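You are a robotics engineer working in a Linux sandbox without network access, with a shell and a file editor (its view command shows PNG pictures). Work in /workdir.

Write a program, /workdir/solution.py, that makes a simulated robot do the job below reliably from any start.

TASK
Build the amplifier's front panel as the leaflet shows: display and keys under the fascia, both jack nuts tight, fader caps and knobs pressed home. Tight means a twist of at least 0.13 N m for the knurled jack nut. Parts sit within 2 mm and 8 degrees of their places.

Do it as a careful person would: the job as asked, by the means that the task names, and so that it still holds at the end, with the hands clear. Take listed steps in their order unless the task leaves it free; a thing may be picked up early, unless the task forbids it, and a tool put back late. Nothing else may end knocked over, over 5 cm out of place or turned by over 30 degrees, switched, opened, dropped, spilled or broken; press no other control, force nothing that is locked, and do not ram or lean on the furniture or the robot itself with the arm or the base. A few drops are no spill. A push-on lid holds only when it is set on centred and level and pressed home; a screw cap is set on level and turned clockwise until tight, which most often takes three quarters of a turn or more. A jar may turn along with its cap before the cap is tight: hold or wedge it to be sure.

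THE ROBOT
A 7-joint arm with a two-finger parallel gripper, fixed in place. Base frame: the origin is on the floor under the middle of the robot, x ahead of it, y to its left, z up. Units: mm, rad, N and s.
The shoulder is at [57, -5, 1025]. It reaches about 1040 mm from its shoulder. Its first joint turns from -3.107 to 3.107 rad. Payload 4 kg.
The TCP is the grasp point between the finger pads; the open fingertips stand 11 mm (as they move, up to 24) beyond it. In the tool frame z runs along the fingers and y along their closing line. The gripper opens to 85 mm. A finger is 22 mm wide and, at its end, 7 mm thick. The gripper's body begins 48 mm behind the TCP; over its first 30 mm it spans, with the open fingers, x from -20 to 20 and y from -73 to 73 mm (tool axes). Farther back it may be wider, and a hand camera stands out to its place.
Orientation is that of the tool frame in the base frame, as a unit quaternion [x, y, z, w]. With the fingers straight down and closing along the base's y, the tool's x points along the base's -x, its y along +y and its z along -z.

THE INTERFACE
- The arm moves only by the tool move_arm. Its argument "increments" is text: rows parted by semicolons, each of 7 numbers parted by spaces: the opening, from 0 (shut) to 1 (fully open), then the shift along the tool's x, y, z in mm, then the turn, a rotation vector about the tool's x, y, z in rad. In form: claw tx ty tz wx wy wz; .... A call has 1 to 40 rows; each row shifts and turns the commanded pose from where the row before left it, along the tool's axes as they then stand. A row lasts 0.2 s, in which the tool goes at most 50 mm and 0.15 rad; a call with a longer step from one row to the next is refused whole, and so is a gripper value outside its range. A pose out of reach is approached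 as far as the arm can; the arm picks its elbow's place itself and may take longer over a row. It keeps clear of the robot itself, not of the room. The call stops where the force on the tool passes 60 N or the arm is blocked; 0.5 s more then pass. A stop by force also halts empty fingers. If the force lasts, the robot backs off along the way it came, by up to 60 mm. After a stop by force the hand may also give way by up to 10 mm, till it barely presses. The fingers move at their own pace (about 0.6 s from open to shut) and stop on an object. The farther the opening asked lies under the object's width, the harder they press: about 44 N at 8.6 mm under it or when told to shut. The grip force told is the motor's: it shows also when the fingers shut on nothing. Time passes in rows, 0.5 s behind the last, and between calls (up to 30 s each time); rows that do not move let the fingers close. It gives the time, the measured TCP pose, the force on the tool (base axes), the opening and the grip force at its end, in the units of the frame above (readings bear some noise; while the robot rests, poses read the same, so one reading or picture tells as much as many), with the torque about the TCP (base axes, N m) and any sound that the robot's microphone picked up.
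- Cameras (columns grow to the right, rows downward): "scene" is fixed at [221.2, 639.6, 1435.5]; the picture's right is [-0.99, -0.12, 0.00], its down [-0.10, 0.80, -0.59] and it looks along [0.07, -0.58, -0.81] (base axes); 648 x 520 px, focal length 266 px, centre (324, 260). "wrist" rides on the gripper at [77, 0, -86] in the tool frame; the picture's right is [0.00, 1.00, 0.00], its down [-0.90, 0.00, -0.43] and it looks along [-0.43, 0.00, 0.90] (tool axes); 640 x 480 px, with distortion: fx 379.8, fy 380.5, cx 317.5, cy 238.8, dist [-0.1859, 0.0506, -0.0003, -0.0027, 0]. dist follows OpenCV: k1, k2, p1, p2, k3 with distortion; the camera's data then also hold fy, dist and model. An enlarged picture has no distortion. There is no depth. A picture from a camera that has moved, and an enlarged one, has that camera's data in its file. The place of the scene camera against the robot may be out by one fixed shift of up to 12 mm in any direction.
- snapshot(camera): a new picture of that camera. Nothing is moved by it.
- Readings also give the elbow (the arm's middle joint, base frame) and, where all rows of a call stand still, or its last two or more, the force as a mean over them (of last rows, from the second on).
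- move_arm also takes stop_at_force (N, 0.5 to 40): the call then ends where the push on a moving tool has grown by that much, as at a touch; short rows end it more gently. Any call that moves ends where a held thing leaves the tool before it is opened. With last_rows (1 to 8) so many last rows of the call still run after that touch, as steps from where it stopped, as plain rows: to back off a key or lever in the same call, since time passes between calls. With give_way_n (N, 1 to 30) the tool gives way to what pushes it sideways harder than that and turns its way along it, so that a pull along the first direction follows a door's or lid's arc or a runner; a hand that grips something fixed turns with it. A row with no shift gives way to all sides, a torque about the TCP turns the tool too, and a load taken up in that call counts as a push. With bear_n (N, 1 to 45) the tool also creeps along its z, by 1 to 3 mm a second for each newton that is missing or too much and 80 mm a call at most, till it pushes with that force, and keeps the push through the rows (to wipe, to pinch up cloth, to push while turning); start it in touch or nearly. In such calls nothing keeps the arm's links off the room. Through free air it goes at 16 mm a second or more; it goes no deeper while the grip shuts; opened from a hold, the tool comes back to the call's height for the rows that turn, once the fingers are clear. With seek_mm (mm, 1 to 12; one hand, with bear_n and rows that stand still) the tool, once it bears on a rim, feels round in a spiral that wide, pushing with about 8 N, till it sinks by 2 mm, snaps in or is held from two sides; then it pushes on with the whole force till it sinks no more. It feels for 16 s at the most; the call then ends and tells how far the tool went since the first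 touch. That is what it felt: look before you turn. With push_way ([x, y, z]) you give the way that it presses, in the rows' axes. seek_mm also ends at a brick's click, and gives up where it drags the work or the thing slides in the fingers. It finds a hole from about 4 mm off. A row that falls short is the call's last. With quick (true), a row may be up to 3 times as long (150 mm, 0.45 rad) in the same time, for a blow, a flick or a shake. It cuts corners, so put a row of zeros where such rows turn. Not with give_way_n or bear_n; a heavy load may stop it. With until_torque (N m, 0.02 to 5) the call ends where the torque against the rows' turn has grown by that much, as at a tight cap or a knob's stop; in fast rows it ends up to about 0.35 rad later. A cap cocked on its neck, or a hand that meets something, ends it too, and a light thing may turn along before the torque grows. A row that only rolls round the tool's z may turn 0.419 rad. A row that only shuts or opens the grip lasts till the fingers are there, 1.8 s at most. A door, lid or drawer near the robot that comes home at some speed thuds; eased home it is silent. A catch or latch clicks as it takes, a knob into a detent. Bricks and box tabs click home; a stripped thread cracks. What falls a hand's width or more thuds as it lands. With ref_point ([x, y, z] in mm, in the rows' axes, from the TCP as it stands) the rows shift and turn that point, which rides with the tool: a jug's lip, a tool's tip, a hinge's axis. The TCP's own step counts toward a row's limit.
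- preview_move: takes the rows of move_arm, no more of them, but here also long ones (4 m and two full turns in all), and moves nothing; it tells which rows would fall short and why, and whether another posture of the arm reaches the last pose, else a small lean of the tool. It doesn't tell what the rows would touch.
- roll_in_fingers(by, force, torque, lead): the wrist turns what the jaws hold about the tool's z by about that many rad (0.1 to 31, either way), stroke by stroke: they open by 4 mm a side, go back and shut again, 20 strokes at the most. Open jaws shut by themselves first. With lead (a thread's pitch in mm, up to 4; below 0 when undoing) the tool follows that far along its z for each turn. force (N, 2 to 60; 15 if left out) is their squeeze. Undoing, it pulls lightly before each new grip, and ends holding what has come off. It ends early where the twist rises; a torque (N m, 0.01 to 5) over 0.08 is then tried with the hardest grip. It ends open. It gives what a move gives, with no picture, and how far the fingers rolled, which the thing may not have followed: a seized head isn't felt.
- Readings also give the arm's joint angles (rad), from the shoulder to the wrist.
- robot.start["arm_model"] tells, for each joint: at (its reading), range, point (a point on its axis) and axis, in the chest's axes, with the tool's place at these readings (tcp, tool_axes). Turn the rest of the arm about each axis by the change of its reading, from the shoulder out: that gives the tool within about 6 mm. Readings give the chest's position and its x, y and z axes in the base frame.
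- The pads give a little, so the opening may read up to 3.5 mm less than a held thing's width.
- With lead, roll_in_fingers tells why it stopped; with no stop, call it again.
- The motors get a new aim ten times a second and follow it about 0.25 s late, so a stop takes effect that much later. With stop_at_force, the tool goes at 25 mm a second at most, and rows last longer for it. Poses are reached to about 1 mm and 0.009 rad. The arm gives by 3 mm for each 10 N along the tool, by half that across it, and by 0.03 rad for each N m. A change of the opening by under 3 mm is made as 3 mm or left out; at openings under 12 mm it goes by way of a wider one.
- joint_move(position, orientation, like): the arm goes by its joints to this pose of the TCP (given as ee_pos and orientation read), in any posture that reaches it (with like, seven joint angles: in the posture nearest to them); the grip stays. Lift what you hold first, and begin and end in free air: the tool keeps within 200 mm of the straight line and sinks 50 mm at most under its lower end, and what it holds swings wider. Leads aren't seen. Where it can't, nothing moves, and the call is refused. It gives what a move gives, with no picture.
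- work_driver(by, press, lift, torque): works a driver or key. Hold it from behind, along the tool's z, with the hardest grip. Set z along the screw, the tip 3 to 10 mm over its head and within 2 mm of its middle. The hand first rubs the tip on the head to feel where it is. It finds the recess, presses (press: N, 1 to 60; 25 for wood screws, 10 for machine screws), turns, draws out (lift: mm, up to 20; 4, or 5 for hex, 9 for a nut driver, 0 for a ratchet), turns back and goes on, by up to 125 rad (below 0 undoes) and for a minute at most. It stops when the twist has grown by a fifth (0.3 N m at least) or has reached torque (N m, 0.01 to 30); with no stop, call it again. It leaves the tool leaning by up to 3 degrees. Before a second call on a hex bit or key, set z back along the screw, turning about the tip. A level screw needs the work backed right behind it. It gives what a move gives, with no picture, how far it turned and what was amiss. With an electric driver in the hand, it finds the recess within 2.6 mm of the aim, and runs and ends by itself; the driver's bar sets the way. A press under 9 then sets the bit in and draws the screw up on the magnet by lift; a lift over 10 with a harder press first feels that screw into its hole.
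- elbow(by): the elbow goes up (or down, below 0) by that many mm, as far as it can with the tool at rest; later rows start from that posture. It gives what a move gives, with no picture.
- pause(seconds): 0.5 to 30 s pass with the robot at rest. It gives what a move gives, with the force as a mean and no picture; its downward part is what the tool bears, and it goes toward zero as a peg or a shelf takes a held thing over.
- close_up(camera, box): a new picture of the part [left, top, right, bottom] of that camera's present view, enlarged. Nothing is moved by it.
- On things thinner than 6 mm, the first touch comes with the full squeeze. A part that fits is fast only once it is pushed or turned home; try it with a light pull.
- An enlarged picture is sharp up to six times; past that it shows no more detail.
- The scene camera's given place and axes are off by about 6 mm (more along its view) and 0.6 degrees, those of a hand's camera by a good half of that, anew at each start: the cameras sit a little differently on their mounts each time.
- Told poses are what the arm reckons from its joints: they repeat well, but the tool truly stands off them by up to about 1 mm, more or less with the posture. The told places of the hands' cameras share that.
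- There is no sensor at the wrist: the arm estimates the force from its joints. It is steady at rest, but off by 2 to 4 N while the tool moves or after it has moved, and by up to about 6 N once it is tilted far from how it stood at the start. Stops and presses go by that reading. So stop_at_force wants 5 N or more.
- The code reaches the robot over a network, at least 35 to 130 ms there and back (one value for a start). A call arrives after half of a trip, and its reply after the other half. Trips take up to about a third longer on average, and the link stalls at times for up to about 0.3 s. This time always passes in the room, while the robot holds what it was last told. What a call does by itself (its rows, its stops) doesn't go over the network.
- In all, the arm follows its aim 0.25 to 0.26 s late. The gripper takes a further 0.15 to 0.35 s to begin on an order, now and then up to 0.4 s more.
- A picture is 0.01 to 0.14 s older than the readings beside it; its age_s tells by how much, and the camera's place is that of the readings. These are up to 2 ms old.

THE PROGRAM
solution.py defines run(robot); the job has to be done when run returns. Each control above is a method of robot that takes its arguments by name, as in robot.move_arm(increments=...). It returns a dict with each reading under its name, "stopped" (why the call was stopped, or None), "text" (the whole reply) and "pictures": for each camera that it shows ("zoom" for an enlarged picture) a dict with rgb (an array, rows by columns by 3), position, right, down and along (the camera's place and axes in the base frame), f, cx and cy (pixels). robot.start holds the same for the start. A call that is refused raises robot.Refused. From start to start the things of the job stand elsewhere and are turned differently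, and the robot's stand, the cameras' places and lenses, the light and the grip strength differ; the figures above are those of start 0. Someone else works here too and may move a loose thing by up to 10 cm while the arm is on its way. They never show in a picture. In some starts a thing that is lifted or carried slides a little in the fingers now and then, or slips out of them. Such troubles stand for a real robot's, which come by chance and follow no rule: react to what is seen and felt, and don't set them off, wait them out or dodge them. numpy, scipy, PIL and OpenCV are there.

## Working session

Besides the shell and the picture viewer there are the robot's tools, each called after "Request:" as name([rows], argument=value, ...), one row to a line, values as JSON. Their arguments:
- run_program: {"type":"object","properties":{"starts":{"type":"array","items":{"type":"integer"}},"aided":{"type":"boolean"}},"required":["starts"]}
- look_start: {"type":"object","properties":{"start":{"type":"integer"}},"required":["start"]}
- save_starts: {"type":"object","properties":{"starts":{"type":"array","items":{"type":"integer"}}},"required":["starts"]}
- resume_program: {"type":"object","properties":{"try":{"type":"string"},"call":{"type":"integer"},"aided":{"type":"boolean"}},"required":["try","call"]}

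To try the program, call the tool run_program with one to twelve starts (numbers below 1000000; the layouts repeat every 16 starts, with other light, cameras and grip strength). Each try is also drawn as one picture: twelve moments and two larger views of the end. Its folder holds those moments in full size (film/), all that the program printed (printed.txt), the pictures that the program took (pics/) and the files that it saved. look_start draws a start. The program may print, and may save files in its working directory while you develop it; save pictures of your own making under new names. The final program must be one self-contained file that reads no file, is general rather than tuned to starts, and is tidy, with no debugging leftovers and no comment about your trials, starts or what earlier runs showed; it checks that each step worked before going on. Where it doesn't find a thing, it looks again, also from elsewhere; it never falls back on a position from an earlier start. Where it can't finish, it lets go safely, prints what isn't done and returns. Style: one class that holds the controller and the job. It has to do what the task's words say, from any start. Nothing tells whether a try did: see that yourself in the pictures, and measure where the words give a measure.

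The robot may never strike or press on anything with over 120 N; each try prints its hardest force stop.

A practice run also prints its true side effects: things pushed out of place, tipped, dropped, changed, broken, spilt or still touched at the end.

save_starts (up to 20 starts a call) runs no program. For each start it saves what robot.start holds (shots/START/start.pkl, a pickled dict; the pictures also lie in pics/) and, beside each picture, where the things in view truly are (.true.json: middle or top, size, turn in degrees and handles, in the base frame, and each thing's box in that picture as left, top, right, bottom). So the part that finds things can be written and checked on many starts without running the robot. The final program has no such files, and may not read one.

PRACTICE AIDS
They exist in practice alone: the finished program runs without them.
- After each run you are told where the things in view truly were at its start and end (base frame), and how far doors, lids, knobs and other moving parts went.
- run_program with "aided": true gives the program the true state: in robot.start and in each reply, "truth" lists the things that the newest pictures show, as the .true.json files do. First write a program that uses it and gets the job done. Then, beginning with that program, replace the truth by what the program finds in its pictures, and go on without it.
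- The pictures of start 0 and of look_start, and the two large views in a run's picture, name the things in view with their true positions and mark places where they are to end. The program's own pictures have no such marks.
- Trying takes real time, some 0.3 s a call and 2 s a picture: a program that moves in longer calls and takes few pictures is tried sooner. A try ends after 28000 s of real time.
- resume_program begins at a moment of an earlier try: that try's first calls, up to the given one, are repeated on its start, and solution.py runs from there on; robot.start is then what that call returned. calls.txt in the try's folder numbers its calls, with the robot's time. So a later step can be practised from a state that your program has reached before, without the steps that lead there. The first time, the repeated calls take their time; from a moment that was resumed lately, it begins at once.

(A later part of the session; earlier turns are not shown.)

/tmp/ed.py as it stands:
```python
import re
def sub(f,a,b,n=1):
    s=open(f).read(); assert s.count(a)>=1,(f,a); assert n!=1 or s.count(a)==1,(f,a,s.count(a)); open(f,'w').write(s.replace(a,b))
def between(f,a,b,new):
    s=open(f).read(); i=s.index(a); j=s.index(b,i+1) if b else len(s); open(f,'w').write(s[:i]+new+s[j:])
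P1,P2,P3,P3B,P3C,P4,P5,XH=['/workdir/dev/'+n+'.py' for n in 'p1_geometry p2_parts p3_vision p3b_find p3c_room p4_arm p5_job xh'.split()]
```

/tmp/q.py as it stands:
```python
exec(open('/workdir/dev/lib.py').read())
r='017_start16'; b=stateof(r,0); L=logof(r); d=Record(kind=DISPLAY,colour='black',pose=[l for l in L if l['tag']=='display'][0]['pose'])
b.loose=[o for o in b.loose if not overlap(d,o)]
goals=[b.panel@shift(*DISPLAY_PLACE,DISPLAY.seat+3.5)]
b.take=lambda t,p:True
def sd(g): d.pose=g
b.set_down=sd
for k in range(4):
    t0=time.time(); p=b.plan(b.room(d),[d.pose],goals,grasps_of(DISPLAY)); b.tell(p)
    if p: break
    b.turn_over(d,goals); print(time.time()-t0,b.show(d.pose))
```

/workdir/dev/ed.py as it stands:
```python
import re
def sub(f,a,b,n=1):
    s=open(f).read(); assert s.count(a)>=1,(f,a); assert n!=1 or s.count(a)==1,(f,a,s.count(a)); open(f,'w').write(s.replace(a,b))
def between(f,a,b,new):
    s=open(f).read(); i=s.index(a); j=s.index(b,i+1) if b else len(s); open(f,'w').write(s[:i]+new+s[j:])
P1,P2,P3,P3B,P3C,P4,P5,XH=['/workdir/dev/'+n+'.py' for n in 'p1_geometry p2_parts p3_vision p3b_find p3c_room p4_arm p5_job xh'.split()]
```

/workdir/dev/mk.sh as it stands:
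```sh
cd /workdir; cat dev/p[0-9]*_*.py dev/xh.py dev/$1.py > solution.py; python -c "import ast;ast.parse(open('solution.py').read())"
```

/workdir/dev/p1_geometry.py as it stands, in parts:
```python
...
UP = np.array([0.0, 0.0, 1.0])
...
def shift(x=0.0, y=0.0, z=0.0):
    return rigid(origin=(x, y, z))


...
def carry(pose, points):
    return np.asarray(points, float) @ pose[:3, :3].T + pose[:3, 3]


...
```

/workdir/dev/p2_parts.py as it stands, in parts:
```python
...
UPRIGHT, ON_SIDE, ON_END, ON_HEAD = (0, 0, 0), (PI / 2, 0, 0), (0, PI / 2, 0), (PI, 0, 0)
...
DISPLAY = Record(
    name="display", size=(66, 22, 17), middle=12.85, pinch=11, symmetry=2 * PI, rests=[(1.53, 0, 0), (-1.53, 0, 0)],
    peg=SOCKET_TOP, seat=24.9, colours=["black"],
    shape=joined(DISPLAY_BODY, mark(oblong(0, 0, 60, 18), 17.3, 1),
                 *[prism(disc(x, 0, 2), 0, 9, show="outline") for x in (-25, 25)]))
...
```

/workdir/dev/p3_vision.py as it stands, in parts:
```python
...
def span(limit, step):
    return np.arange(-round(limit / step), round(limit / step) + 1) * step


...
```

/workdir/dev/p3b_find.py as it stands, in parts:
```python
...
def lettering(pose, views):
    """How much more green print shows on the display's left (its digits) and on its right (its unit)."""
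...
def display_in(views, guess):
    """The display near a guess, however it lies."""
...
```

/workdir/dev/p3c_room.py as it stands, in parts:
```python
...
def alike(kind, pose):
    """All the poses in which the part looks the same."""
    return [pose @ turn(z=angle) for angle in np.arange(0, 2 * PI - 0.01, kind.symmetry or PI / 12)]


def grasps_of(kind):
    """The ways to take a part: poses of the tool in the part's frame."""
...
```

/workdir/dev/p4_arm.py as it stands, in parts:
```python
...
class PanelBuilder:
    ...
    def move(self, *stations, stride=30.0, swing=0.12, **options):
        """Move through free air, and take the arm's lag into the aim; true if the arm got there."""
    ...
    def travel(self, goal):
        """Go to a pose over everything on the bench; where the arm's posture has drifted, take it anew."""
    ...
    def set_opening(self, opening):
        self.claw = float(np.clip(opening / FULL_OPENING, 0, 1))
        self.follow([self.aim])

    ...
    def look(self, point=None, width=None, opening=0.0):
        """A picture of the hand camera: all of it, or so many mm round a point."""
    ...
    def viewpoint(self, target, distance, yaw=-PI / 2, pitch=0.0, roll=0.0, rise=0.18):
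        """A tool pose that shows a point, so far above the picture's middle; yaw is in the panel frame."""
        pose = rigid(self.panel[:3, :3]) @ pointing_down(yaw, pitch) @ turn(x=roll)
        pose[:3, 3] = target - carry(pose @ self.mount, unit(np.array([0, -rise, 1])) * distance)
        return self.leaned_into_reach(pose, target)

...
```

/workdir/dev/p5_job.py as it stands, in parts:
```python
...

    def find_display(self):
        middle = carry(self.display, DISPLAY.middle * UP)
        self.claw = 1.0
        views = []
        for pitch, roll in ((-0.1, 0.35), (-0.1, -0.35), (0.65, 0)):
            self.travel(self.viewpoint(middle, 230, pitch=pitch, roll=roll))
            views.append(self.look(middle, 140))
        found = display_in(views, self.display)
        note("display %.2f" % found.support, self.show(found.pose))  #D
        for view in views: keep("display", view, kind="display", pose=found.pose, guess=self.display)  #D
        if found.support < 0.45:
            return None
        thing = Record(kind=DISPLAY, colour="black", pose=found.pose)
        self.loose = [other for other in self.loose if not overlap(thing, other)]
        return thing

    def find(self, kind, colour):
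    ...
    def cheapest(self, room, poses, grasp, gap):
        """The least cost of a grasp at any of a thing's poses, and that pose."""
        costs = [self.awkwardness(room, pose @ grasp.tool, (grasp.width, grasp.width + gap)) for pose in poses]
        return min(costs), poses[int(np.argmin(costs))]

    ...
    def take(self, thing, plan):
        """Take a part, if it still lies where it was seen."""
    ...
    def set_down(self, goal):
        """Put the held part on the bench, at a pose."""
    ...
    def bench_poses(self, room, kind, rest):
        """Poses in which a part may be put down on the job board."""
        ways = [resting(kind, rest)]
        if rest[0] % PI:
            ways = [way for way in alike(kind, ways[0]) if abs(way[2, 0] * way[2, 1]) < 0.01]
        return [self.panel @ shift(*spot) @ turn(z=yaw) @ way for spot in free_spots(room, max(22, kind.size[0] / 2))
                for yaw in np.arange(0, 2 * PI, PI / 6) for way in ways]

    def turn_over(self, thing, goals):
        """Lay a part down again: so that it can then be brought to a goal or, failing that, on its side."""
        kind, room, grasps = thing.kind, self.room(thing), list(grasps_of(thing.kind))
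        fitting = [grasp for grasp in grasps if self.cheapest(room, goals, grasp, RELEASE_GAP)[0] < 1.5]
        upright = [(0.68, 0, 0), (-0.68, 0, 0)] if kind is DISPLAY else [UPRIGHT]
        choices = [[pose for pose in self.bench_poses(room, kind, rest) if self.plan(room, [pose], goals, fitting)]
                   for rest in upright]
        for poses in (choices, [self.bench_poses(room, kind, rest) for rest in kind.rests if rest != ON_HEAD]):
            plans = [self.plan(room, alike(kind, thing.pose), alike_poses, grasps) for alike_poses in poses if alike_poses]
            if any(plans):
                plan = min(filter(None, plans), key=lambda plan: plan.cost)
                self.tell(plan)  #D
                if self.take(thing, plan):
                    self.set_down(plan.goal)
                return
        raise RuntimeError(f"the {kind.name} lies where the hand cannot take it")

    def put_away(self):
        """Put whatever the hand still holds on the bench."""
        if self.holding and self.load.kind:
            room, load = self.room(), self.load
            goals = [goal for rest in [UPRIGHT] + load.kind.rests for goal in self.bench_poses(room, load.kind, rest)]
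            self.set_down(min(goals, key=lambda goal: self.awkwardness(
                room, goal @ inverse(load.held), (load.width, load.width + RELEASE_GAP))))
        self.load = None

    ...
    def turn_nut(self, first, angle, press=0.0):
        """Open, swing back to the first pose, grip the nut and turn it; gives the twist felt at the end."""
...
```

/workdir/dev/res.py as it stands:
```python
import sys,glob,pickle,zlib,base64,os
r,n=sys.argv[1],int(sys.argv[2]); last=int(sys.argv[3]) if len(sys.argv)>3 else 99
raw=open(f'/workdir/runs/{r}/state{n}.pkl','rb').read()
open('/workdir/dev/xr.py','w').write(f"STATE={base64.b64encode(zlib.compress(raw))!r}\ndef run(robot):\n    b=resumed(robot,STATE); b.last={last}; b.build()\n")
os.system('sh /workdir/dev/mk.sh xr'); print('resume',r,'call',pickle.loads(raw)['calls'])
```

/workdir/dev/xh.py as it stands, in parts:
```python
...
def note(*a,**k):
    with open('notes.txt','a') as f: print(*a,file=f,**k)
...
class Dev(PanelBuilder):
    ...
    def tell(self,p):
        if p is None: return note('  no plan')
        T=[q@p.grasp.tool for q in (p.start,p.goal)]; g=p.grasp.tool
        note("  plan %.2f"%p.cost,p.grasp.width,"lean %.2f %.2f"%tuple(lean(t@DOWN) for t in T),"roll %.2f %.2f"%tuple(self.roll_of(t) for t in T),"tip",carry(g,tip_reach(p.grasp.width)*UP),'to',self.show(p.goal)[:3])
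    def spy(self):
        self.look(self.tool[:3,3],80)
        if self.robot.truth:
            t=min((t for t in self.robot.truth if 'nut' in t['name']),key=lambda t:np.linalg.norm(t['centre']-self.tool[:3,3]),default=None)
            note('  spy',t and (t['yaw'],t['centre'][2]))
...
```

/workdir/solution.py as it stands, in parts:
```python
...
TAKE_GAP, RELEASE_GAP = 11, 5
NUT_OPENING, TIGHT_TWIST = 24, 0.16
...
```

```bash
cd /workdir; cat > /tmp/e1.py <<'E'
exec(open('/workdir/dev/ed.py').read())
between(P5,"    def turn_over(","    def put_away",'''    def stopovers(self, room, thing, goals, grasps):
        """Ever wider choices of where to lay a part down: ready for a goal, on its side, or as it lies."""
        kind = thing.kind
        fitting = [grasp for grasp in grasps if self.cheapest(room, goals, grasp, RELEASE_GAP)[0] < 1.5]
        upright = [(0.68, 0, 0), (-0.68, 0, 0)] if kind is DISPLAY else [UPRIGHT]
        onward = [[self.plan(room, [pose], goals, fitting) for pose in self.bench_poses(room, kind, rest)] for rest in upright]
        for limit in (2.5, 3.5, 6):
            yield [[plan.start for plan in plans if plan and plan.cost < limit] for plans in onward]
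        yield [self.bench_poses(room, kind, rest) for rest in kind.rests if rest != ON_HEAD]
        yield [self.bench_poses(room, kind, ON_HEAD)]

    def turn_over(self, thing, goals):
        """Lay a part down again, nearer to the way in which it goes on."""
        room, starts = self.room(thing), alike(thing.kind, thing.pose)
        grasps = list(grasps_of(thing.kind))
        taking = [grasp for grasp in grasps if self.cheapest(room, starts, grasp, TAKE_GAP)[0] < np.inf]
        for choices in self.stopovers(room, thing, goals, grasps):
            plans = [self.plan(room, starts, poses, taking) for poses in choices if poses]
            if any(plans):
                plan = min(filter(None, plans), key=lambda plan: plan.cost)
                self.tell(plan)  #D
                if self.take(thing, plan):
                    self.set_down(plan.goal)
                return
        raise RuntimeError(f"the {thing.kind.name} lies where the hand cannot take it")

''')
between(P5,"    def find_display(","        note(\"display",'''    def find_display(self):
        middle = carry(self.display, DISPLAY.middle * UP)
        self.claw = 1.0
        views = []
        stations = [self.viewpoint(middle, 230, pitch=pitch, roll=roll) for pitch, roll in ((-0.1, 0.35), (-0.1, -0.35), (0.65, 0))]
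        for _ in range(3):
            for station in stations:
                self.travel(station)
                views.append(self.look(middle, 140))
            found = display_in(views, self.display)
            face = found.pose[:3, 2] @ self.panel[:3, :3]
            if found.support < 0.3 or face[2] < -0.5 or lettering(found.pose, views) is not None:
                break
            stations = [min((self.viewpoint(middle, 230, math.atan2(-face[1], -face[0]) + aside, -0.2)
                             for aside in span(0.6, 0.3)), key=self.strain)]
''')
E
python /tmp/e1.py; timeout 500 python /tmp/q.py; sh dev/mk.sh xa; grep -n "heard" runs/017_start28/notes.txt | head -3
```

```text
  no plan
  plan 4.46 66 lean 0.59 1.00 roll -0.02 0.20 tip [-0.    0.09 10.92] to [ 212.65 -210.53   10.62]
7.141864061355591 [ 212.65 -210.53   10.62   28.92  107.92  112.41]
  no plan
  plan 1.97 66 lean 0.40 0.45 roll 0.14 2.03 tip [-0.   -3.63 10.38] to [ 224.08 -207.09    0.65]
6.984328746795654 [ 224.08 -207.09    0.65   23.4   -40.53 -114.57]
  plan 3.48 66 lean 0.77 0.09 roll -1.86 0.13 tip [ 0.    0.   11.01] to [-74.   22.   28.4]
94:  ** call 195 move_arm None heard: pop w 14.1 [490.5, -274.8, 813.6]
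```

```bash
cd /workdir; python dev/res.py 017_start25 7 7
```

```text
resume 017_start25 call 245
```

Request:
resume_program(try="017_start25", call=245, aided=true)

```text
start 25: the program ran to its end; ended at 516 s after 104 calls; force stops 0; side effects: none; picture: runs/019_start25/film.png
truly, at the start (base frame, mm): fascia plate middle [622.0, 138.0, 766.0], turned -47.0 degrees; display module middle [403.0, 172.0, 753.0], turned 29.0 degrees; key cap middle [518.0, 466.0, 758.0], turned -52.0 degrees; key cap middle [553.0, 430.0, 758.0], turned -47.0 degrees; key cap middle [606.0, 395.0, 758.0], turned 82.0 degrees; key cap middle [506.0, 419.0, 758.0], turned -163.0 degrees; key cap middle [551.0, 378.0, 758.0], turned 50.0 degrees; knurled jack nut middle [421.0, 343.0, 753.0], turned -171.0 degrees; knurled jack nut middle [468.0, 316.0, 753.0], turned -47.0 degrees; fader cap middle [480.0, 177.0, 756.0], turned 132.0 degrees; fader cap middle [511.0, 143.0, 756.0], turned -74.0 degrees; fader cap middle [554.0, 94.0, 756.0], turned -21.0 degrees; fader cap middle [591.0, 33.0, 756.0], turned -51.0 degrees; fader cap middle [629.0, -7.0, 756.0], turned -47.0 degrees; tone knob middle [831.0, 26.0, 758.0], turned -47.0 degrees; tone knob middle [861.0, -35.0, 758.0], turned -47.0 degrees
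truly, at the end (base frame, mm): fascia plate middle [717.0, 228.0, 802.0], turned -47.0 degrees; display module middle [682.0, 296.0, 783.0], turned -47.0 degrees; key cap middle [648.0, 333.0, 787.0], turned 133.0 degrees; key cap middle [645.0, 272.0, 787.0], turned 43.0 degrees; key cap middle [663.0, 253.0, 787.0], turned 133.0 degrees; key cap middle [680.0, 234.0, 787.0], turned 134.0 degrees; key cap middle [698.0, 215.0, 787.0], turned -47.0 degrees; knurled jack nut middle [621.0, 297.0, 792.0], turned 161.0 degrees; knurled jack nut middle [519.0, 373.0, 753.0], turned -52.0 degrees; fader cap middle [480.0, 177.0, 756.0], turned 132.0 degrees; fader cap middle [511.0, 143.0, 756.0], turned -74.0 degrees; fader cap middle [554.0, 94.0, 756.0], turned -21.0 degrees; fader cap middle [591.0, 33.0, 756.0], turned -51.0 degrees; fader cap middle [629.0, -7.0, 756.0], turned -47.0 degrees; tone knob middle [831.0, 26.0, 758.0], turned -47.0 degrees; tone knob middle [861.0, -35.0, 758.0], turned -47.0 degrees
Stopped: END. Not done: nut 2, fader cap 1, fader cap 2, fader cap 3, fader cap 4, fader cap 5, blue tone knob, green tone knob, red tone knob, volume knob.
```

```bash
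cd /workdir; grep -v "    id" runs/019*/notes.txt | cut -c1-200
```

```text
== 7 nut 1 call 245 log 0 t 308.1 cpu 0
  plan 0.37 18 lean 0.00 0.00 roll 0.10 0.01 tip [0.  0.  2.5] to [-116.   -22.    38.8]
  take 0.78 [-0.03 -0.25  0.01]
  grip 0.0 [ 0.26 -0.   -0.6  -0.   -0.48  0.  ] [1.0, 0.9, 1.6]
  plan 0.37 18 lean 0.00 0.00 roll -0.00 0.01 tip [0.  0.  2.5] to [-116.   -22.    38.8]
  take 0.76 [ 0.18  0.16 -0.01]
  grip 17.7 [ 0.44 -0.   -0.52  0.    5.81 -0.  ] [-0.4, -0.1, -0.1]
  held 0.59 [-0.19  0.23 -0.05  0.6   0.95  0.03] slid 0.66 [-0.99  0.23  0.92  0.03 55.26 -0.  ]
  panel 0.98 192 [ 0.24 -0.2   0.62 -0.06  0.3  -0.97]
  push 0.2,-0.3,11.1 F0,0,0 | 0.2,-0.2,9.6 F1,-0,0 | -0.4,0.7,7.0 F1,1,-1 | 0.3,0.5,5.8 F-0,2,-1 | 0.2,0.4,5.8 F-0,2,2 | 0.2,0.3,5.8 F-1,1,5 | 0.2,0.3,5.8 F-1,-0,8 | 0.2,0.3,5.8 F-1,-2,10
  stroke 2.28 lean 0.00 roll 0.14
  turn 2.28 w 18.0 42.0 [-1.6, -0.1, 3.0] 359.5 twist 0.08
  turn 2.28 w 17.7 41.7 [-2.5, -1.1, 1.6] 365.4 twist 0.15
  turn 2.28 w 17.7 42.0 [-1.9, -0.9, 1.4] 371.6 twist 0.09
  turn 2.28 w 18.0 42.1 [-2.7, -0.8, 1.3] 377.4 twist 0.16
  turn 2.28 w 18.0 42.2 [-1.9, 1.2, -0.7] 382.9 twist 0.23
  turn 2.28 w 18.0 42.0 [-1.5, 0.4, 0.6] 389.4 twist 0.22
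  turn 2.28 w 17.7 42.0 [-2.5, -0.3, 1.4] 395.3 twist 0.08
  turn 2.28 w 17.7 42.2 [0.5, 0.8, 1.5] 400.9 twist 0.03
  turn 2.28 w 18.0 41.0 [-0.4, 1.8, 1.6] 406.6 twist 0.07
  turn 2.28 w 18.0 41.9 [-2.7, -0.7, 1.4] 412.9 twist 0.20
  turn 2.28 w 18.0 41.2 [-0.2, 1.0, -0.5] 418.6 twist 0.15
  turn 2.28 w 17.7 41.9 [-0.2, -0.3, 0.7] 424.1 twist 0.08
  turn 2.28 w 17.7 41.6 [0.5, 2.1, 2.7] 430.0 twist -0.02
  turn 2.28 w 18.0 41.7 [-0.4, -1.9, 2.2] 435.7 twist 0.12
  spy (147.0, 793.0)
  turn 2.28 w 18.0 41.5 [-1.4, -0.6, 2.6] 441.2 twist 0.11
  spy (16.0, 793.0)
  turn 2.28 w 18.0 41.8 [-1.3, 0.9, 1.3] 446.9 twist 0.20
  spy (-115.0, 793.0)
  turn 2.28 w 17.7 41.8 [1.6, -0.2, -0.4] 452.7 twist 0.33
  spy (163.0, 792.0)
  turn 2.28 w 17.7 41.6 [-1.6, -2.2, 0.9] 458.2 twist 0.29
  spy (163.0, 792.0)
  turn 2.28 w 17.7 41.4 [0.8, -1.6, 4.2] 464.0 twist 0.30
  spy (162.0, 792.0)
  turn 0.08 w 18.0 42.3 [-0.1, -0.1, 1.0] 468.1 twist 0.34
 0.31 0.18 0.05 0.23 0.08  spy (162.0, 792.0)
  turn 0.08 w 18.0 41.8 [-1.6, -0.5, -0.4] 474.9 twist 0.36
 0.30 0.08 0.17 0.33 0.21  spy (162.0, 792.0)
  turn 0.08 w 18.0 42.1 [-0.7, -0.2, -0.5] 482.0 twist 0.29
 0.11 0.24 0.20 0.16 0.28  spy (162.0, 792.0)
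  turn 0.28 w 17.7 41.4 [-0.9, 1.5, 1.6] 489.1 twist 0.18
  turn 0.28 w 17.7 42.0 [1.8, -1.2, -1.9] 492.0 twist 0.22
  turn 0.28 w 17.7 41.8 [0.3, 0.1, 1.3] 494.9 twist 0.09
  turn 0.28 w 17.7 41.9 [-0.7, 1.0, 0.4] 498.0 twist 0.26
  turn 0.28 w 17.7 41.2 [-2.0, 0.4, 0.8] 500.9 twist 0.30
  turn 0.28 w 17.7 41.6 [-0.8, -0.3, 2.0] 503.5 twist 0.31
  spy (161.0, 792.0)
  tight 0.08 base 0.15 sd 0.07
  posture [-0.12  0.06 -0.67 -0.02  0.63  0.05 -0.15]
  panel 1.00 64 [ 0.36 -0.26  0.14 -0.07  0.03 -0.25]
  check 0.83 [ 0.04 -0.   -0.29  0.9   0.32  0.03]
```

```bash
cd /workdir; cat > /tmp/e1.py <<'E'
exec(open('/workdir/dev/ed.py').read())
between(P5,"                self.spy() if turns","        self.set_opening(NUT_OPENING)\n        self.move(shift(z=35)",'''                if self.reading["width"] < 14:
                    break
            else:
                self.spy()  #D
                tries = [self.turn_nut(first, min(angle, 0.98) - 0.065 * k) for k in range(8)]
                self.spy()  #D
                note("  tight %.2f" % (np.mean(tries) - np.median(running)), "base %.2f sd %.2f" % (np.median(running), np.std(running[:-4])))  #D
                tight = np.mean(tries) - np.median(running) > 0.05
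''')
E
python /tmp/e1.py; sh dev/mk.sh xa
```

```text
(no output)
```

Request:
run_program(starts=[32,33,34,35,36,37,38,39,40,42,44,47], aided=true)

```text
start 32: the program crashed; ended at 196 s after 102 calls; force stops 0; side effects: panel display is still touched; picture: runs/020_start32/film.png
truly, at the start (base frame, mm): fascia plate middle [499.0, 289.0, 766.0], turned -39.0 degrees; display module middle [319.0, 229.0, 749.0], turned 131.0 degrees; key cap middle [393.0, 570.0, 758.0], turned -39.0 degrees; key cap middle [432.0, 538.0, 758.0], turned -34.0 degrees; key cap middle [339.0, 543.0, 758.0], turned -44.0 degrees; key cap middle [400.0, 518.0, 758.0], turned -86.0 degrees; knurled jack nut middle [273.0, 487.0, 753.0], turned -39.0 degrees; knurled jack nut middle [324.0, 446.0, 753.0], turned -39.0 degrees; fader cap middle [354.0, 311.0, 756.0], turned -3.0 degrees; fader cap middle [384.0, 283.0, 756.0], turned -75.0 degrees; fader cap middle [439.0, 215.0, 756.0], turned -35.0 degrees; fader cap middle [481.0, 181.0, 756.0], turned -43.0 degrees; fader cap middle [524.0, 146.0, 756.0], turned -39.0 degrees; tone knob middle [721.0, 204.0, 758.0], turned -39.0 degrees; tone knob middle [758.0, 148.0, 758.0], turned -39.0 degrees; tone knob middle [682.0, 133.0, 758.0], turned -39.0 degrees
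truly, at the end (base frame, mm): fascia plate middle [499.0, 289.0, 766.0], turned -39.0 degrees; display module middle [569.0, 117.0, 918.0], turned -70.0 degrees; fader cap middle [354.0, 311.0, 756.0], turned -3.0 degrees; fader cap middle [384.0, 283.0, 756.0], turned -75.0 degrees; fader cap middle [439.0, 215.0, 756.0], turned -35.0 degrees; fader cap middle [481.0, 180.0, 756.0], turned -43.0 degrees; fader cap middle [524.0, 146.0, 756.0], turned -39.0 degrees; tone knob middle [721.0, 204.0, 758.0], turned -39.0 degrees; tone knob middle [758.0, 148.0, 758.0], turned -39.0 degrees; tone knob middle [682.0, 133.0, 758.0], turned -39.0 degrees; volume knob middle [784.0, 250.0, 759.0], turned -39.0 degrees; blue job board middle [521.0, 316.0, 749.0], turned -39.0 degrees; control board middle [581.0, 389.0, 776.0], turned -39.0 degrees; green signal lead middle [964.0, 134.0, 742.0]
Stopped: it found no way there; nothing moved. Not done: display, blue key, green key, yellow key, white key, red key, fascia, nut 1, nut 2, fader cap 1, fader cap 2, fader cap 3, fader cap 4, fader cap 5, blue tone knob, green tone knob, red tone knob, volume knob.
Traceback (most recent call last):
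  File "solution.py", line 1701, in run
    Dev(Counted(robot)).build()
    ~~~~~~~~~~~~~~~~~~~~~~~~~^^
  File "solution.py", line 1641, in build
    self.withdraw()
    ~~~~~~~~~~~~~^^
  File "solution.py", line 1621, in withdraw
    self.put_away()
    ~~~~~~~~~~~~~^^
  File "solution.py", line 1376, in put_away
    self.set_down(min(goals, key=lambda goal: self.awkwardness(
    ~~~~~~~~~~~~~^^^^^^^^^^^^^^^^^^^^^^^^^^^^^^^^^^^^^^^^^^^^^^
  File "solution.py", line 1325, in set_down
    if self.bring(shift(z=25) @ goal):
       ~~~~~~~~~~^^^^^^^^^^^^^^^^^^^^
  File "solution.py", line 1281, in bring
    self.travel(tool)
    ~~~~~~~~~~~^^^^^^
  File "solution.py", line 1018, in travel
    self.take_posture(self.way_over(goal, 190)[1])
    ~~~~~~~~~~~~~~~~~^^^^^^^^^^^^^^^^^^^^^^^^^^^^^
  File "solution.py", line 954, in take_posture
    self.reading = self.robot.joint_move(position=pose[:3, 3].tolist(), like=self.posture(pose),
                   ~~~~~~~~~~~~~~~~~~~~~^^^^^^^^^^^^^^^^^^^^^^^^^^^^^^^^^^^^^^^^^^^^^^^^^^^^^^^^
  File "solution.py", line 1659, in call
    CALLS[0]+=1; r=getattr(s.r,name)(**k)
                   ~~~~~~~~~~~~~~~~~^^^^^
Refused: it found no way there; nothing moved

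start 33: the program ran to its end; ended at 1085 s after 715 calls; force stops 0; side effects: none; picture: runs/020_start33/film.png
truly, at the start (base frame, mm): fascia plate middle [544.0, 237.0, 766.0], turned -40.0 degrees; display module middle [291.0, 271.0, 752.0], turned 126.0 degrees; key cap middle [434.0, 465.0, 758.0], turned -169.0 degrees; knurled jack nut middle [379.0, 387.0, 753.0], turned 72.0 degrees; fader cap middle [386.0, 254.0, 756.0], turned 59.0 degrees; fader cap middle [428.0, 214.0, 756.0], turned -23.0 degrees; fader cap middle [483.0, 164.0, 756.0], turned -36.0 degrees; fader cap middle [525.0, 129.0, 756.0], turned -44.0 degrees; fader cap middle [568.0, 94.0, 756.0], turned -40.0 degrees; tone knob middle [765.0, 151.0, 758.0], turned -40.0 degrees; tone knob middle [785.0, 97.0, 758.0], turned 142.0 degrees; tone knob middle [725.0, 80.0, 758.0], turned -40.0 degrees; volume knob middle [828.0, 196.0, 759.0], turned -40.0 degrees; blue job board middle [566.0, 264.0, 749.0], turned -40.0 degrees; control board middle [627.0, 337.0, 776.0], turned -40.0 degrees
truly, at the end (base frame, mm): fascia plate middle [629.0, 338.0, 802.0], turned -40.0 degrees; display module middle [586.0, 402.0, 783.0], turned -40.0 degrees; key cap middle [547.0, 434.0, 787.0], turned 140.0 degrees; key cap middle [551.0, 373.0, 787.0], turned -130.0 degrees; key cap middle [571.0, 356.0, 787.0], turned -40.0 degrees; key cap middle [591.0, 340.0, 787.0], turned 140.0 degrees; key cap middle [611.0, 323.0, 787.0], turned 140.0 degrees; knurled jack nut middle [703.0, 246.0, 792.0], turned -97.0 degrees; knurled jack nut middle [525.0, 395.0, 792.0], turned 44.0 degrees; fader cap middle [639.0, 352.0, 796.0], turned -40.0 degrees; fader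 cap middle [654.0, 333.0, 796.0], turned -40.0 degrees; fader cap middle [701.0, 314.0, 796.0], turned -40.0 degrees; fader cap middle [677.0, 323.0, 796.0], turned -40.0 degrees; fader cap middle [626.0, 374.0, 796.0], turned -40.0 degrees; tone knob middle [634.0, 304.0, 799.0], turned -24.0 degrees; tone knob middle [657.0, 285.0, 799.0], turned 129.0 degrees
The front panel is built.

start 34: the program did not end by itself; ended at 42 s after 28 calls; force stops 0; side effects: none; picture: runs/020_start34/film.png
truly, at the start (base frame, mm): fascia plate middle [312.0, 455.0, 766.0], turned 2.0 degrees; display module middle [-50.0, 437.0, 753.0], turned 45.0 degrees; key cap middle [-3.0, 594.0, 758.0], turned -3.0 degrees; key cap middle [47.0, 596.0, 758.0], turned 2.0 degrees; key cap middle [97.0, 598.0, 758.0], turned 7.0 degrees; key cap middle [24.0, 540.0, 758.0], turned -3.0 degrees; key cap middle [74.0, 542.0, 758.0], turned 2.0 degrees; knurled jack nut middle [12.0, 455.0, 753.0], turned 2.0 degrees; knurled jack nut middle [69.0, 445.0, 753.0], turned 61.0 degrees; fader cap middle [220.0, 361.0, 756.0], turned -16.0 degrees; fader cap middle [260.0, 358.0, 756.0], turned 2.0 degrees; fader cap middle [303.0, 365.0, 756.0], turned -86.0 degrees; fader cap middle [370.0, 362.0, 756.0], turned -2.0 degrees; fader cap middle [425.0, 364.0, 756.0], turned 2.0 degrees; tone knob middle [534.0, 537.0, 758.0], turned 2.0 degrees; tone knob middle [600.0, 520.0, 758.0], turned 2.0 degrees
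truly, at the end (base frame, mm): fascia plate middle [312.0, 455.0, 766.0], turned 2.0 degrees; display module middle [-50.0, 437.0, 753.0], turned 45.0 degrees; key cap middle [-3.0, 594.0, 758.0], turned -3.0 degrees; key cap middle [47.0, 596.0, 758.0], turned 2.0 degrees; key cap middle [97.0, 598.0, 758.0], turned 7.0 degrees; key cap middle [24.0, 540.0, 758.0], turned -3.0 degrees; key cap middle [74.0, 542.0, 758.0], turned 2.0 degrees; knurled jack nut middle [12.0, 455.0, 753.0], turned 2.0 degrees; knurled jack nut middle [69.0, 445.0, 753.0], turned 61.0 degrees; fader cap middle [303.0, 365.0, 756.0], turned -86.0 degrees; fader cap middle [370.0, 362.0, 756.0], turned -2.0 degrees; fader cap middle [425.0, 364.0, 756.0], turned 2.0 degrees; tone knob middle [534.0, 537.0, 758.0], turned 2.0 degrees; tone knob middle [600.0, 520.0, 758.0], turned 2.0 degrees; tone knob middle [552.0, 458.0, 758.0], turned 2.0 degrees; volume knob middle [552.0, 613.0, 759.0], turned 2.0 degrees

start 35: the program ran to its end; ended at 82 s after 35 calls; force stops 0; side effects: none; picture: runs/020_start35/film.png
truly, at the start (base frame, mm): fascia plate middle [607.0, 174.0, 766.0], turned -44.0 degrees; display module middle [542.0, 551.0, 747.0], turned 103.0 degrees; key cap middle [498.0, 487.0, 758.0], turned 8.0 degrees; key cap middle [524.0, 462.0, 758.0], turned -44.0 degrees; key cap middle [560.0, 427.0, 758.0], turned -39.0 degrees; key cap middle [448.0, 446.0, 758.0], turned -3.0 degrees; key cap middle [504.0, 405.0, 758.0], turned -44.0 degrees; knurled jack nut middle [399.0, 405.0, 753.0], turned 112.0 degrees; knurled jack nut middle [445.0, 344.0, 753.0], turned -44.0 degrees; fader cap middle [462.0, 182.0, 756.0], turned -48.0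 degrees; fader cap middle [501.0, 143.0, 756.0], turned -44.0 degrees; fader cap middle [531.0, 118.0, 756.0], turned -104.0 degrees; fader cap middle [581.0, 67.0, 756.0], turned -48.0 degrees; fader cap middle [620.0, 29.0, 756.0], turned -44.0 degrees; tone knob middle [821.0, 72.0, 758.0], turned -44.0 degrees; tone knob middle [854.0, 12.0, 758.0], turned -44.0 degrees
truly, at the end (base frame, mm): fascia plate middle [607.0, 174.0, 766.0], turned -44.0 degrees; display module middle [542.0, 551.0, 747.0], turned 103.0 degrees; key cap middle [498.0, 487.0, 758.0], turned 8.0 degrees; key cap middle [524.0, 462.0, 758.0], turned -44.0 degrees; key cap middle [560.0, 427.0, 758.0], turned -39.0 degrees; key cap middle [448.0, 446.0, 758.0], turned -3.0 degrees; key cap middle [504.0, 405.0, 758.0], turned -44.0 degrees; knurled jack nut middle [399.0, 405.0, 753.0], turned 112.0 degrees; knurled jack nut middle [445.0, 344.0, 753.0], turned -44.0 degrees; fader cap middle [462.0, 182.0, 756.0], turned -48.0 degrees; fader cap middle [501.0, 143.0, 756.0], turned -44.0 degrees; fader cap middle [531.0, 118.0, 756.0], turned -104.0 degrees; fader cap middle [581.0, 67.0, 756.0], turned -48.0 degrees; fader cap middle [620.0, 29.0, 756.0], turned -44.0 degrees; tone knob middle [821.0, 72.0, 758.0], turned -44.0 degrees; tone knob middle [854.0, 12.0, 758.0], turned -44.0 degrees
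Stopped: the display lies where the hand cannot take it. Not done: display, blue key, green key, yellow key, white key, red key, fascia, nut 1, nut 2, fader cap 1, fader cap 2, fader cap 3, fader cap 4, fader cap 5, blue tone knob, green tone knob, red tone knob, volume knob.

start 36: the program ran to its end; ended at 1421 s after 830 calls; force stops 0; side effects: none; picture: runs/020_start36/film.png
truly, at the start (base frame, mm): fascia plate middle [581.0, 187.0, 766.0], turned -47.0 degrees; display module middle [370.0, 185.0, 747.0], turned -39.0 degrees; key cap middle [480.0, 517.0, 758.0], turned -52.0 degrees; key cap middle [514.0, 480.0, 758.0], turned -47.0 degrees; key cap middle [548.0, 443.0, 758.0], turned -42.0 degrees; key cap middle [457.0, 461.0, 758.0], turned -52.0 degrees; key cap middle [492.0, 406.0, 758.0], turned 148.0 degrees; knurled jack nut middle [385.0, 414.0, 753.0], turned -47.0 degrees; knurled jack nut middle [429.0, 367.0, 753.0], turned -47.0 degrees; fader cap middle [436.0, 203.0, 756.0], turned -51.0 degrees; fader cap middle [474.0, 163.0, 756.0], turned -47.0 degrees; fader cap middle [511.0, 123.0, 756.0], turned -43.0 degrees; fader cap middle [548.0, 82.0, 756.0], turned -51.0 degrees; fader cap middle [566.0, 48.0, 756.0], turned -157.0 degrees; tone knob middle [789.0, 73.0, 758.0], turned -47.0 degrees; tone knob middle [830.0, -2.0, 758.0], turned 22.0 degrees
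truly, at the end (base frame, mm): fascia plate middle [677.0, 276.0, 802.0], turned -47.0 degrees; display module middle [643.0, 345.0, 783.0], turned -47.0 degrees; key cap middle [609.0, 382.0, 787.0], turned 132.0 degrees; key cap middle [605.0, 321.0, 787.0], turned -138.0 degrees; key cap middle [623.0, 302.0, 787.0], turned -48.0 degrees; key cap middle [641.0, 283.0, 787.0], turned -137.0 degrees; key cap middle [659.0, 264.0, 787.0], turned 42.0 degrees; knurled jack nut middle [740.0, 176.0, 792.0], turned -105.0 degrees; knurled jack nut middle [582.0, 346.0, 792.0], turned -75.0 degrees; fader cap middle [746.0, 243.0, 796.0], turned -47.0 degrees; fader cap middle [724.0, 255.0, 796.0], turned -48.0 degrees; fader cap middle [679.0, 312.0, 796.0], turned -48.0 degrees; fader cap middle [703.0, 268.0, 796.0], turned -48.0 degrees; fader cap middle [690.0, 289.0, 796.0], turned 133.0 degrees; tone knob middle [679.0, 242.0, 799.0], turned -47.0 degrees; tone knob middle [699.0, 220.0, 799.0], turned 8.0 degrees
Stopped: the volume knob did not snap home. Not done: volume knob.

start 37: the program ran to its end; ended at 1098 s after 693 calls; force stops 0; side effects: none; picture: runs/020_start37/film.png
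truly, at the start (base frame, mm): fascia plate middle [529.0, 132.0, 766.0], turned -51.0 degrees; display module middle [383.0, 434.0, 758.0], turned 31.0 degrees; key cap middle [448.0, 466.0, 758.0], turned -56.0 degrees; key cap middle [480.0, 428.0, 758.0], turned -51.0 degrees; key cap middle [512.0, 389.0, 758.0], turned -46.0 degrees; key cap middle [422.0, 412.0, 758.0], turned -56.0 degrees; key cap middle [453.0, 374.0, 758.0], turned -51.0 degrees; knurled jack nut middle [346.0, 370.0, 753.0], turned -51.0 degrees; knurled jack nut middle [380.0, 334.0, 753.0], turned 22.0 degrees; fader cap middle [386.0, 156.0, 756.0], turned -55.0 degrees; fader cap middle [421.0, 114.0, 756.0], turned -51.0 degrees; fader cap middle [456.0, 71.0, 756.0], turned -47.0 degrees; fader cap middle [491.0, 29.0, 756.0], turned -55.0 degrees; fader cap middle [519.0, 5.0, 756.0], turned 154.0 degrees; tone knob middle [730.0, 6.0, 758.0], turned -51.0 degrees; tone knob middle [756.0, -57.0, 758.0], turned -51.0 degrees
truly, at the end (base frame, mm): fascia plate middle [631.0, 216.0, 802.0], turned -50.0 degrees; display module middle [601.0, 286.0, 783.0], turned -51.0 degrees; key cap middle [570.0, 325.0, 787.0], turned -141.0 degrees; key cap middle [562.0, 264.0, 787.0], turned -141.0 degrees; key cap middle [579.0, 244.0, 787.0], turned -51.0 degrees; key cap middle [595.0, 224.0, 787.0], turned -141.0 degrees; key cap middle [612.0, 204.0, 787.0], turned -141.0 degrees; knurled jack nut middle [688.0, 111.0, 792.0], turned -111.0 degrees; knurled jack nut middle [541.0, 291.0, 792.0], turned -24.0 degrees; fader cap middle [698.0, 178.0, 796.0], turned -51.0 degrees; fader cap middle [676.0, 191.0, 796.0], turned -51.0 degrees; fader cap middle [656.0, 205.0, 796.0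], turned -51.0 degrees; fader cap middle [635.0, 251.0, 796.0], turned -51.0 degrees; fader cap middle [644.0, 227.0, 796.0], turned 129.0 degrees; tone knob middle [631.0, 181.0, 799.0], turned -35.0 degrees; tone knob middle [650.0, 158.0, 799.0], turned -65.0 degrees
Stopped: no red tone knob was found. Not done: red tone knob, volume knob.

start 38: the program ran to its end; ended at 68 s after 40 calls; force stops 0; side effects: none; picture: runs/020_start38/film.png
truly, at the start (base frame, mm): fascia plate middle [318.0, 400.0, 766.0], turned -6.0 degrees; display module middle [108.0, 304.0, 758.0], turned -156.0 degrees; key cap middle [27.0, 583.0, 758.0], turned -11.0 degrees; key cap middle [76.0, 578.0, 758.0], turned -6.0 degrees; key cap middle [126.0, 572.0, 758.0], turned -1.0 degrees; key cap middle [45.0, 526.0, 758.0], turned -11.0 degrees; key cap middle [79.0, 517.0, 758.0], turned 81.0 degrees; knurled jack nut middle [21.0, 443.0, 753.0], turned -6.0 degrees; knurled jack nut middle [86.0, 436.0, 753.0], turned -6.0 degrees; fader cap middle [198.0, 317.0, 756.0], turned -10.0 degrees; fader cap middle [253.0, 311.0, 756.0], turned -6.0 degrees; fader cap middle [307.0, 305.0, 756.0], turned -2.0 degrees; fader cap middle [362.0, 299.0, 756.0], turned -10.0 degrees; fader cap middle [417.0, 293.0, 756.0], turned -6.0 degrees; tone knob middle [550.0, 449.0, 758.0], turned -6.0 degrees; tone knob middle [605.0, 429.0, 758.0], turned 80.0 degrees
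truly, at the end (base frame, mm): fascia plate middle [318.0, 400.0, 766.0], turned -6.0 degrees; display module middle [108.0, 304.0, 758.0], turned -156.0 degrees; key cap middle [27.0, 583.0, 758.0], turned -11.0 degrees; key cap middle [76.0, 578.0, 758.0], turned -6.0 degrees; key cap middle [126.0, 572.0, 758.0], turned -1.0 degrees; key cap middle [45.0, 526.0, 758.0], turned -11.0 degrees; key cap middle [79.0, 517.0, 758.0], turned 81.0 degrees; knurled jack nut middle [21.0, 443.0, 753.0], turned -6.0 degrees; knurled jack nut middle [86.0, 436.0, 753.0], turned -6.0 degrees; fader cap middle [198.0, 317.0, 756.0], turned -10.0 degrees; fader cap middle [253.0, 311.0, 756.0], turned -6.0 degrees; fader cap middle [307.0, 305.0, 756.0], turned -2.0 degrees; fader cap middle [362.0, 299.0, 756.0], turned -10.0 degrees; fader cap middle [417.0, 293.0, 756.0], turned -6.0 degrees; tone knob middle [550.0, 449.0, 758.0], turned -6.0 degrees; tone knob middle [605.0, 429.0, 758.0], turned 80.0 degrees
Stopped: it found no way there; nothing moved. Not done: display, blue key, green key, yellow key, white key, red key, fascia, nut 1, nut 2, fader cap 1, fader cap 2, fader cap 3, fader cap 4, fader cap 5, blue tone knob, green tone knob, red tone knob, volume knob.

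start 39: the program ran to its end; ended at 1168 s after 780 calls; force stops 0; side effects: none; picture: runs/020_start39/film.png
truly, at the start (base frame, mm): fascia plate middle [564.0, 163.0, 766.0], turned -42.0 degrees; display module middle [358.0, 157.0, 753.0], turned -70.0 degrees; key cap middle [432.0, 482.0, 758.0], turned -47.0 degrees; key cap middle [469.0, 448.0, 758.0], turned -42.0 degrees; key cap middle [507.0, 415.0, 758.0], turned -37.0 degrees; key cap middle [414.0, 424.0, 758.0], turned -47.0 degrees; key cap middle [451.0, 391.0, 758.0], turned -42.0 degrees; knurled jack nut middle [346.0, 370.0, 753.0], turned -42.0 degrees; knurled jack nut middle [377.0, 337.0, 753.0], turned -75.0 degrees; fader cap middle [433.0, 156.0, 756.0], turned -116.0 degrees; fader cap middle [483.0, 128.0, 756.0], turned 128.0 degrees; fader cap middle [500.0, 92.0, 756.0], turned -38.0 degrees; fader cap middle [542.0, 56.0, 756.0], turned -46.0 degrees; fader cap middle [589.0, 34.0, 756.0], turned -41.0 degrees; tone knob middle [782.0, 70.0, 758.0], turned -42.0 degrees; tone knob middle [817.0, 12.0, 758.0], turned -42.0 degrees
truly, at the end (base frame, mm): fascia plate middle [652.0, 261.0, 802.0], turned -42.0 degrees; display module middle [611.0, 326.0, 783.0], turned -42.0 degrees; key cap middle [574.0, 360.0, 787.0], turned 138.0 degrees; key cap middle [576.0, 299.0, 787.0], turned 48.0 degrees; key cap middle [595.0, 281.0, 787.0], turned -42.0 degrees; key cap middle [614.0, 264.0, 787.0], turned -132.0 degrees; key cap middle [634.0, 247.0, 787.0], turned -132.0 degrees; knurled jack nut middle [550.0, 321.0, 792.0], turned -54.0 degrees; knurled jack nut middle [723.0, 167.0, 792.0], turned -120.0 degrees; fader cap middle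 [663.0, 275.0, 796.0], turned 138.0 degrees; fader cap middle [700.0, 244.0, 796.0], turned 138.0 degrees; fader cap middle [677.0, 255.0, 796.0], turned -42.0 degrees; fader cap middle [723.0, 234.0, 796.0], turned -42.0 degrees; fader cap middle [650.0, 297.0, 796.0], turned -42.0 degrees; tone knob middle [656.0, 227.0, 799.0], turned -26.0 degrees; tone knob middle [679.0, 207.0, 799.0], turned -56.0 degrees
Stopped: no silver volume knob was found. Not done: volume knob.

start 40: the program ran to its end; ended at 1066 s after 695 calls; force stops 0; side effects: none; picture: runs/020_start40/film.png
truly, at the start (base frame, mm): fascia plate middle [441.0, -183.0, 766.0], turned -85.0 degrees; display module middle [277.0, -6.0, 753.0], turned -42.0 degrees; key cap middle [563.0, 139.0, 758.0], turned -90.0 degrees; key cap middle [567.0, 89.0, 758.0], turned -85.0 degrees; key cap middle [572.0, 39.0, 758.0], turned -80.0 degrees; key cap middle [510.0, 109.0, 758.0], turned -90.0 degrees; key cap middle [515.0, 59.0, 758.0], turned -85.0 degrees; knurled jack nut middle [424.0, 116.0, 753.0], turned -85.0 degrees; knurled jack nut middle [418.0, 59.0, 753.0], turned -1.0 degrees; fader cap middle [337.0, -82.0, 756.0], turned -89.0 degrees; fader cap middle [342.0, -137.0, 756.0], turned -85.0 degrees; fader cap middle [340.0, -165.0, 756.0], turned -132.0 degrees; fader cap middle [339.0, -256.0, 756.0], turned -163.0 degrees; fader cap middle [356.0, -301.0, 756.0], turned -85.0 degrees; tone knob middle [536.0, -401.0, 758.0], turned -85.0 degrees; tone knob middle [522.0, -467.0, 758.0], turned -85.0 degrees
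truly, at the end (base frame, mm): fascia plate middle [571.0, -173.0, 802.0], turned -85.0 degrees; display module middle [586.0, -97.0, 783.0], turned -85.0 degrees; key cap middle [582.0, -47.0, 787.0], turned 96.0 degrees; key cap middle [542.0, -93.0, 787.0], turned -175.0 degrees; key cap middle [544.0, -119.0, 787.0], turned -84.0 degrees; key cap middle [546.0, -144.0, 787.0], turned -175.0 degrees; key cap middle [549.0, -170.0, 787.0], turned -174.0 degrees; knurled jack nut middle [539.0, -59.0, 792.0], turned -128.0 degrees; knurled jack nut middle [559.0, -290.0, 792.0], turned -46.0 degrees; fader cap middle [595.0, -145.0, 796.0], turned -85.0 degrees; fader cap middle [605.0, -241.0, 796.0], turned -84.0 degrees; fader cap middle [595.0, -217.0, 796.0], turned 96.0 degrees; fader cap middle [586.0, -194.0, 796.0], turned 95.0 degrees; fader cap middle [589.0, -170.0, 796.0], turned -85.0 degrees; tone knob middle [551.0, -200.0, 799.0], turned -70.0 degrees; tone knob middle [554.0, -230.0, 799.0], turned -100.0 degrees
The front panel is built.

start 42: the program ran to its end; ended at 1035 s after 668 calls; force stops 0; side effects: none; picture: runs/020_start42/film.png
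truly, at the start (base frame, mm): fascia plate middle [373.0, -329.0, 766.0], turned -96.0 degrees; display module middle [376.0, -7.0, 758.0], turned 99.0 degrees; key cap middle [555.0, -37.0, 758.0], turned -101.0 degrees; key cap middle [550.0, -86.0, 758.0], turned -96.0 degrees; key cap middle [544.0, -136.0, 758.0], turned -91.0 degrees; key cap middle [498.0, -56.0, 758.0], turned -101.0 degrees; key cap middle [501.0, -108.0, 758.0], turned -7.0 degrees; knurled jack nut middle [415.0, -32.0, 753.0], turned -96.0 degrees; knurled jack nut middle [408.0, -96.0, 753.0], turned -96.0 degrees; fader cap middle [290.0, -209.0, 756.0], turned -100.0 degrees; fader cap middle [284.0, -264.0, 756.0], turned -96.0 degrees; fader cap middle [278.0, -319.0, 756.0], turned -92.0 degrees; fader cap middle [272.0, -373.0, 756.0], turned -100.0 degrees; fader cap middle [267.0, -428.0, 756.0], turned -96.0 degrees; tone knob middle [423.0, -561.0, 758.0], turned -96.0 degrees; tone knob middle [396.0, -623.0, 758.0], turned -96.0 degrees
truly, at the end (base frame, mm): fascia plate middle [502.0, -343.0, 802.0], turned -96.0 degrees; display module middle [532.0, -272.0, 783.0], turned -96.0 degrees; key cap middle [537.0, -222.0, 787.0], turned 83.0 degrees; key cap middle [489.0, -259.0, 787.0], turned -7.0 degrees; key cap middle [486.0, -285.0, 787.0], turned -96.0 degrees; key cap middle [484.0, -311.0, 787.0], turned 174.0 degrees; key cap middle [481.0, -337.0, 787.0], turned -97.0 degrees; knurled jack nut middle [468.0, -456.0, 792.0], turned -139.0 degrees; knurled jack nut middle [493.0, -225.0, 792.0], turned -110.0 degrees; fader cap middle [531.0, -321.0, 796.0], turned -96.0 degrees; fader cap middle [522.0, -417.0, 796.0], turned -96.0 degrees; fader cap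 middle [517.0, -392.0, 796.0], turned -96.0 degrees; fader cap middle [513.0, -367.0, 796.0], turned -97.0 degrees; fader cap middle [520.0, -344.0, 796.0], turned -96.0 degrees; tone knob middle [477.0, -367.0, 799.0], turned -81.0 degrees; tone knob middle [474.0, -396.0, 799.0], turned -97.0 degrees
The front panel is built.

start 44: the program ran to its end; ended at 1951 s after 1657 calls; force stops 0; side effects: none; picture: runs/020_start44/film.png
truly, at the start (base frame, mm): fascia plate middle [382.0, -299.0, 766.0], turned 82.0 degrees; display module middle [245.0, -17.0, 752.0], turned 145.0 degrees; key cap middle [530.0, 30.0, 758.0], turned -95.0 degrees; key cap middle [530.0, -20.0, 758.0], turned -90.0 degrees; key cap middle [531.0, -70.0, 758.0], turned -85.0 degrees; key cap middle [475.0, 4.0, 758.0], turned -95.0 degrees; key cap middle [476.0, -46.0, 758.0], turned -90.0 degrees; knurled jack nut middle [390.0, 19.0, 753.0], turned -90.0 degrees; knurled jack nut middle [381.0, -53.0, 753.0], turned 112.0 degrees; fader cap middle [287.0, -172.0, 756.0], turned -94.0 degrees; fader cap middle [287.0, -227.0, 756.0], turned -90.0 degrees; fader cap middle [270.0, -296.0, 756.0], turned -122.0 degrees; fader cap middle [288.0, -337.0, 756.0], turned -94.0 degrees; fader cap middle [288.0, -392.0, 756.0], turned -90.0 degrees; tone knob middle [459.0, -506.0, 758.0], turned -90.0 degrees; tone knob middle [440.0, -571.0, 758.0], turned -90.0 degrees
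truly, at the end (base frame, mm): fascia plate middle [515.0, -282.0, 802.0], turned -90.0 degrees; display module middle [536.0, -207.0, 783.0], turned -90.0 degrees; key cap middle [536.0, -157.0, 787.0], turned 90.0 degrees; key cap middle [492.0, -200.0, 787.0], turned 0.0 degrees; key cap middle [492.0, -226.0, 787.0], turned -90.0 degrees; key cap middle [492.0, -252.0, 787.0], turned 180.0 degrees; key cap middle [492.0, -278.0, 787.0], turned 180.0 degrees; knurled jack nut middle [493.0, -398.0, 792.0], turned -132.0 degrees; knurled jack nut middle [492.0, -166.0, 792.0], turned 119.0 degrees; fader cap middle [543.0, -352.0, 796.0], turned -90.0 degrees; fader cap middle [535.0, -328.0, 796.0], turned -90.0 degrees; fader cap middle [528.0, -304.0, 796.0], turned -90.0 degrees; fader cap middle [532.0, -280.0, 796.0], turned -90.0 degrees; fader cap middle [540.0, -256.0, 796.0], turned -90.0 degrees; tone knob middle [493.0, -308.0, 799.0], turned -74.0 degrees; tone knob middle [493.0, -338.0, 799.0], turned -90.0 degrees
Stopped: the volume knob would not go on. Not done: volume knob.

start 47: the program ran to its end; ended at 784 s after 401 calls; force stops 0; side effects: none; picture: runs/020_start47/film.png
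truly, at the start (base frame, mm): fascia plate middle [414.0, -176.0, 766.0], turned -86.0 degrees; display module middle [442.0, 177.0, 753.0], turned -110.0 degrees; key cap middle [541.0, 144.0, 758.0], turned -91.0 degrees; key cap middle [544.0, 94.0, 758.0], turned -86.0 degrees; key cap middle [548.0, 45.0, 758.0], turned -81.0 degrees; key cap middle [488.0, 115.0, 758.0], turned -91.0 degrees; key cap middle [492.0, 65.0, 758.0], turned -86.0 degrees; knurled jack nut middle [391.0, 138.0, 753.0], turned 21.0 degrees; knurled jack nut middle [398.0, 47.0, 753.0], turned 87.0 degrees; fader cap middle [315.0, -47.0, 756.0], turned 175.0 degrees; fader cap middle [331.0, -108.0, 756.0], turned 33.0 degrees; fader cap middle [328.0, -168.0, 756.0], turned -61.0 degrees; fader cap middle [331.0, -223.0, 756.0], turned 155.0 degrees; fader cap middle [342.0, -276.0, 756.0], turned 86.0 degrees; tone knob middle [506.0, -395.0, 758.0], turned -86.0 degrees; tone knob middle [491.0, -461.0, 758.0], turned -86.0 degrees
truly, at the end (base frame, mm): fascia plate middle [544.0, -166.0, 802.0], turned -86.0 degrees; display module middle [561.0, -91.0, 783.0], turned -86.0 degrees; key cap middle [557.0, -41.0, 787.0], turned 94.0 degrees; key cap middle [516.0, -86.0, 787.0], turned -176.0 degrees; key cap middle [518.0, -112.0, 787.0], turned -86.0 degrees; key cap middle [520.0, -138.0, 787.0], turned -175.0 degrees; key cap middle [522.0, -164.0, 787.0], turned -176.0 degrees; knurled jack nut middle [514.0, -52.0, 792.0], turned -19.0 degrees; knurled jack nut middle [398.0, 47.0, 753.0], turned 87.0 degrees; fader cap middle [316.0, -47.0, 756.0], turned 175.0 degrees; fader cap middle [331.0, -108.0, 756.0], turned 32.0 degrees; fader cap middle [328.0, -168.0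, 756.0], turned -61.0 degrees; fader cap middle [331.0, -222.0, 756.0], turned 155.0 degrees; fader cap middle [342.0, -276.0, 756.0], turned 86.0 degrees; tone knob middle [506.0, -395.0, 758.0], turned -86.0 degrees; tone knob middle [491.0, -461.0, 758.0], turned -86.0 degrees
Stopped: the nut did not come tight. Not done: nut 1, nut 2, fader cap 1, fader cap 2, fader cap 3, fader cap 4, fader cap 5, blue tone knob, green tone knob, red tone knob, volume knob.
```

```bash
cd /workdir; for d in runs/020*; do echo $d $(head -1 $d/joints.txt | cut -d' ' -f3) $(tail -1 $d/joints.txt | cut -d' ' -f1-3); done; df -h /workdir | tail -1
```

```text
runs/020_start32 1799015553 101 195.4 1799015957
runs/020_start33 1799015538 715 1084.7 1799018406
runs/020_start34 1799015553 27 41.4 1799015594
runs/020_start35 1799015543 35 81.7 1799015743
runs/020_start36 1799015528 830 1420.7 1799019255
runs/020_start37 1799015529 693 1097.5 1799018126
runs/020_start38 1799015540 40 68.1 1799015611
runs/020_start39 1799015541 780 1167.8 1799018398
runs/020_start40 1799015556 695 1066.2 1799018137
runs/020_start42 1799015530 668 1034.7 1799018020
runs/020_start44 1799015558 1657 1950.6 1799020261
runs/020_start47 1799015528 401 783.9 1799017568
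/dev/vda        252G  2.6G   79G   4% /
```

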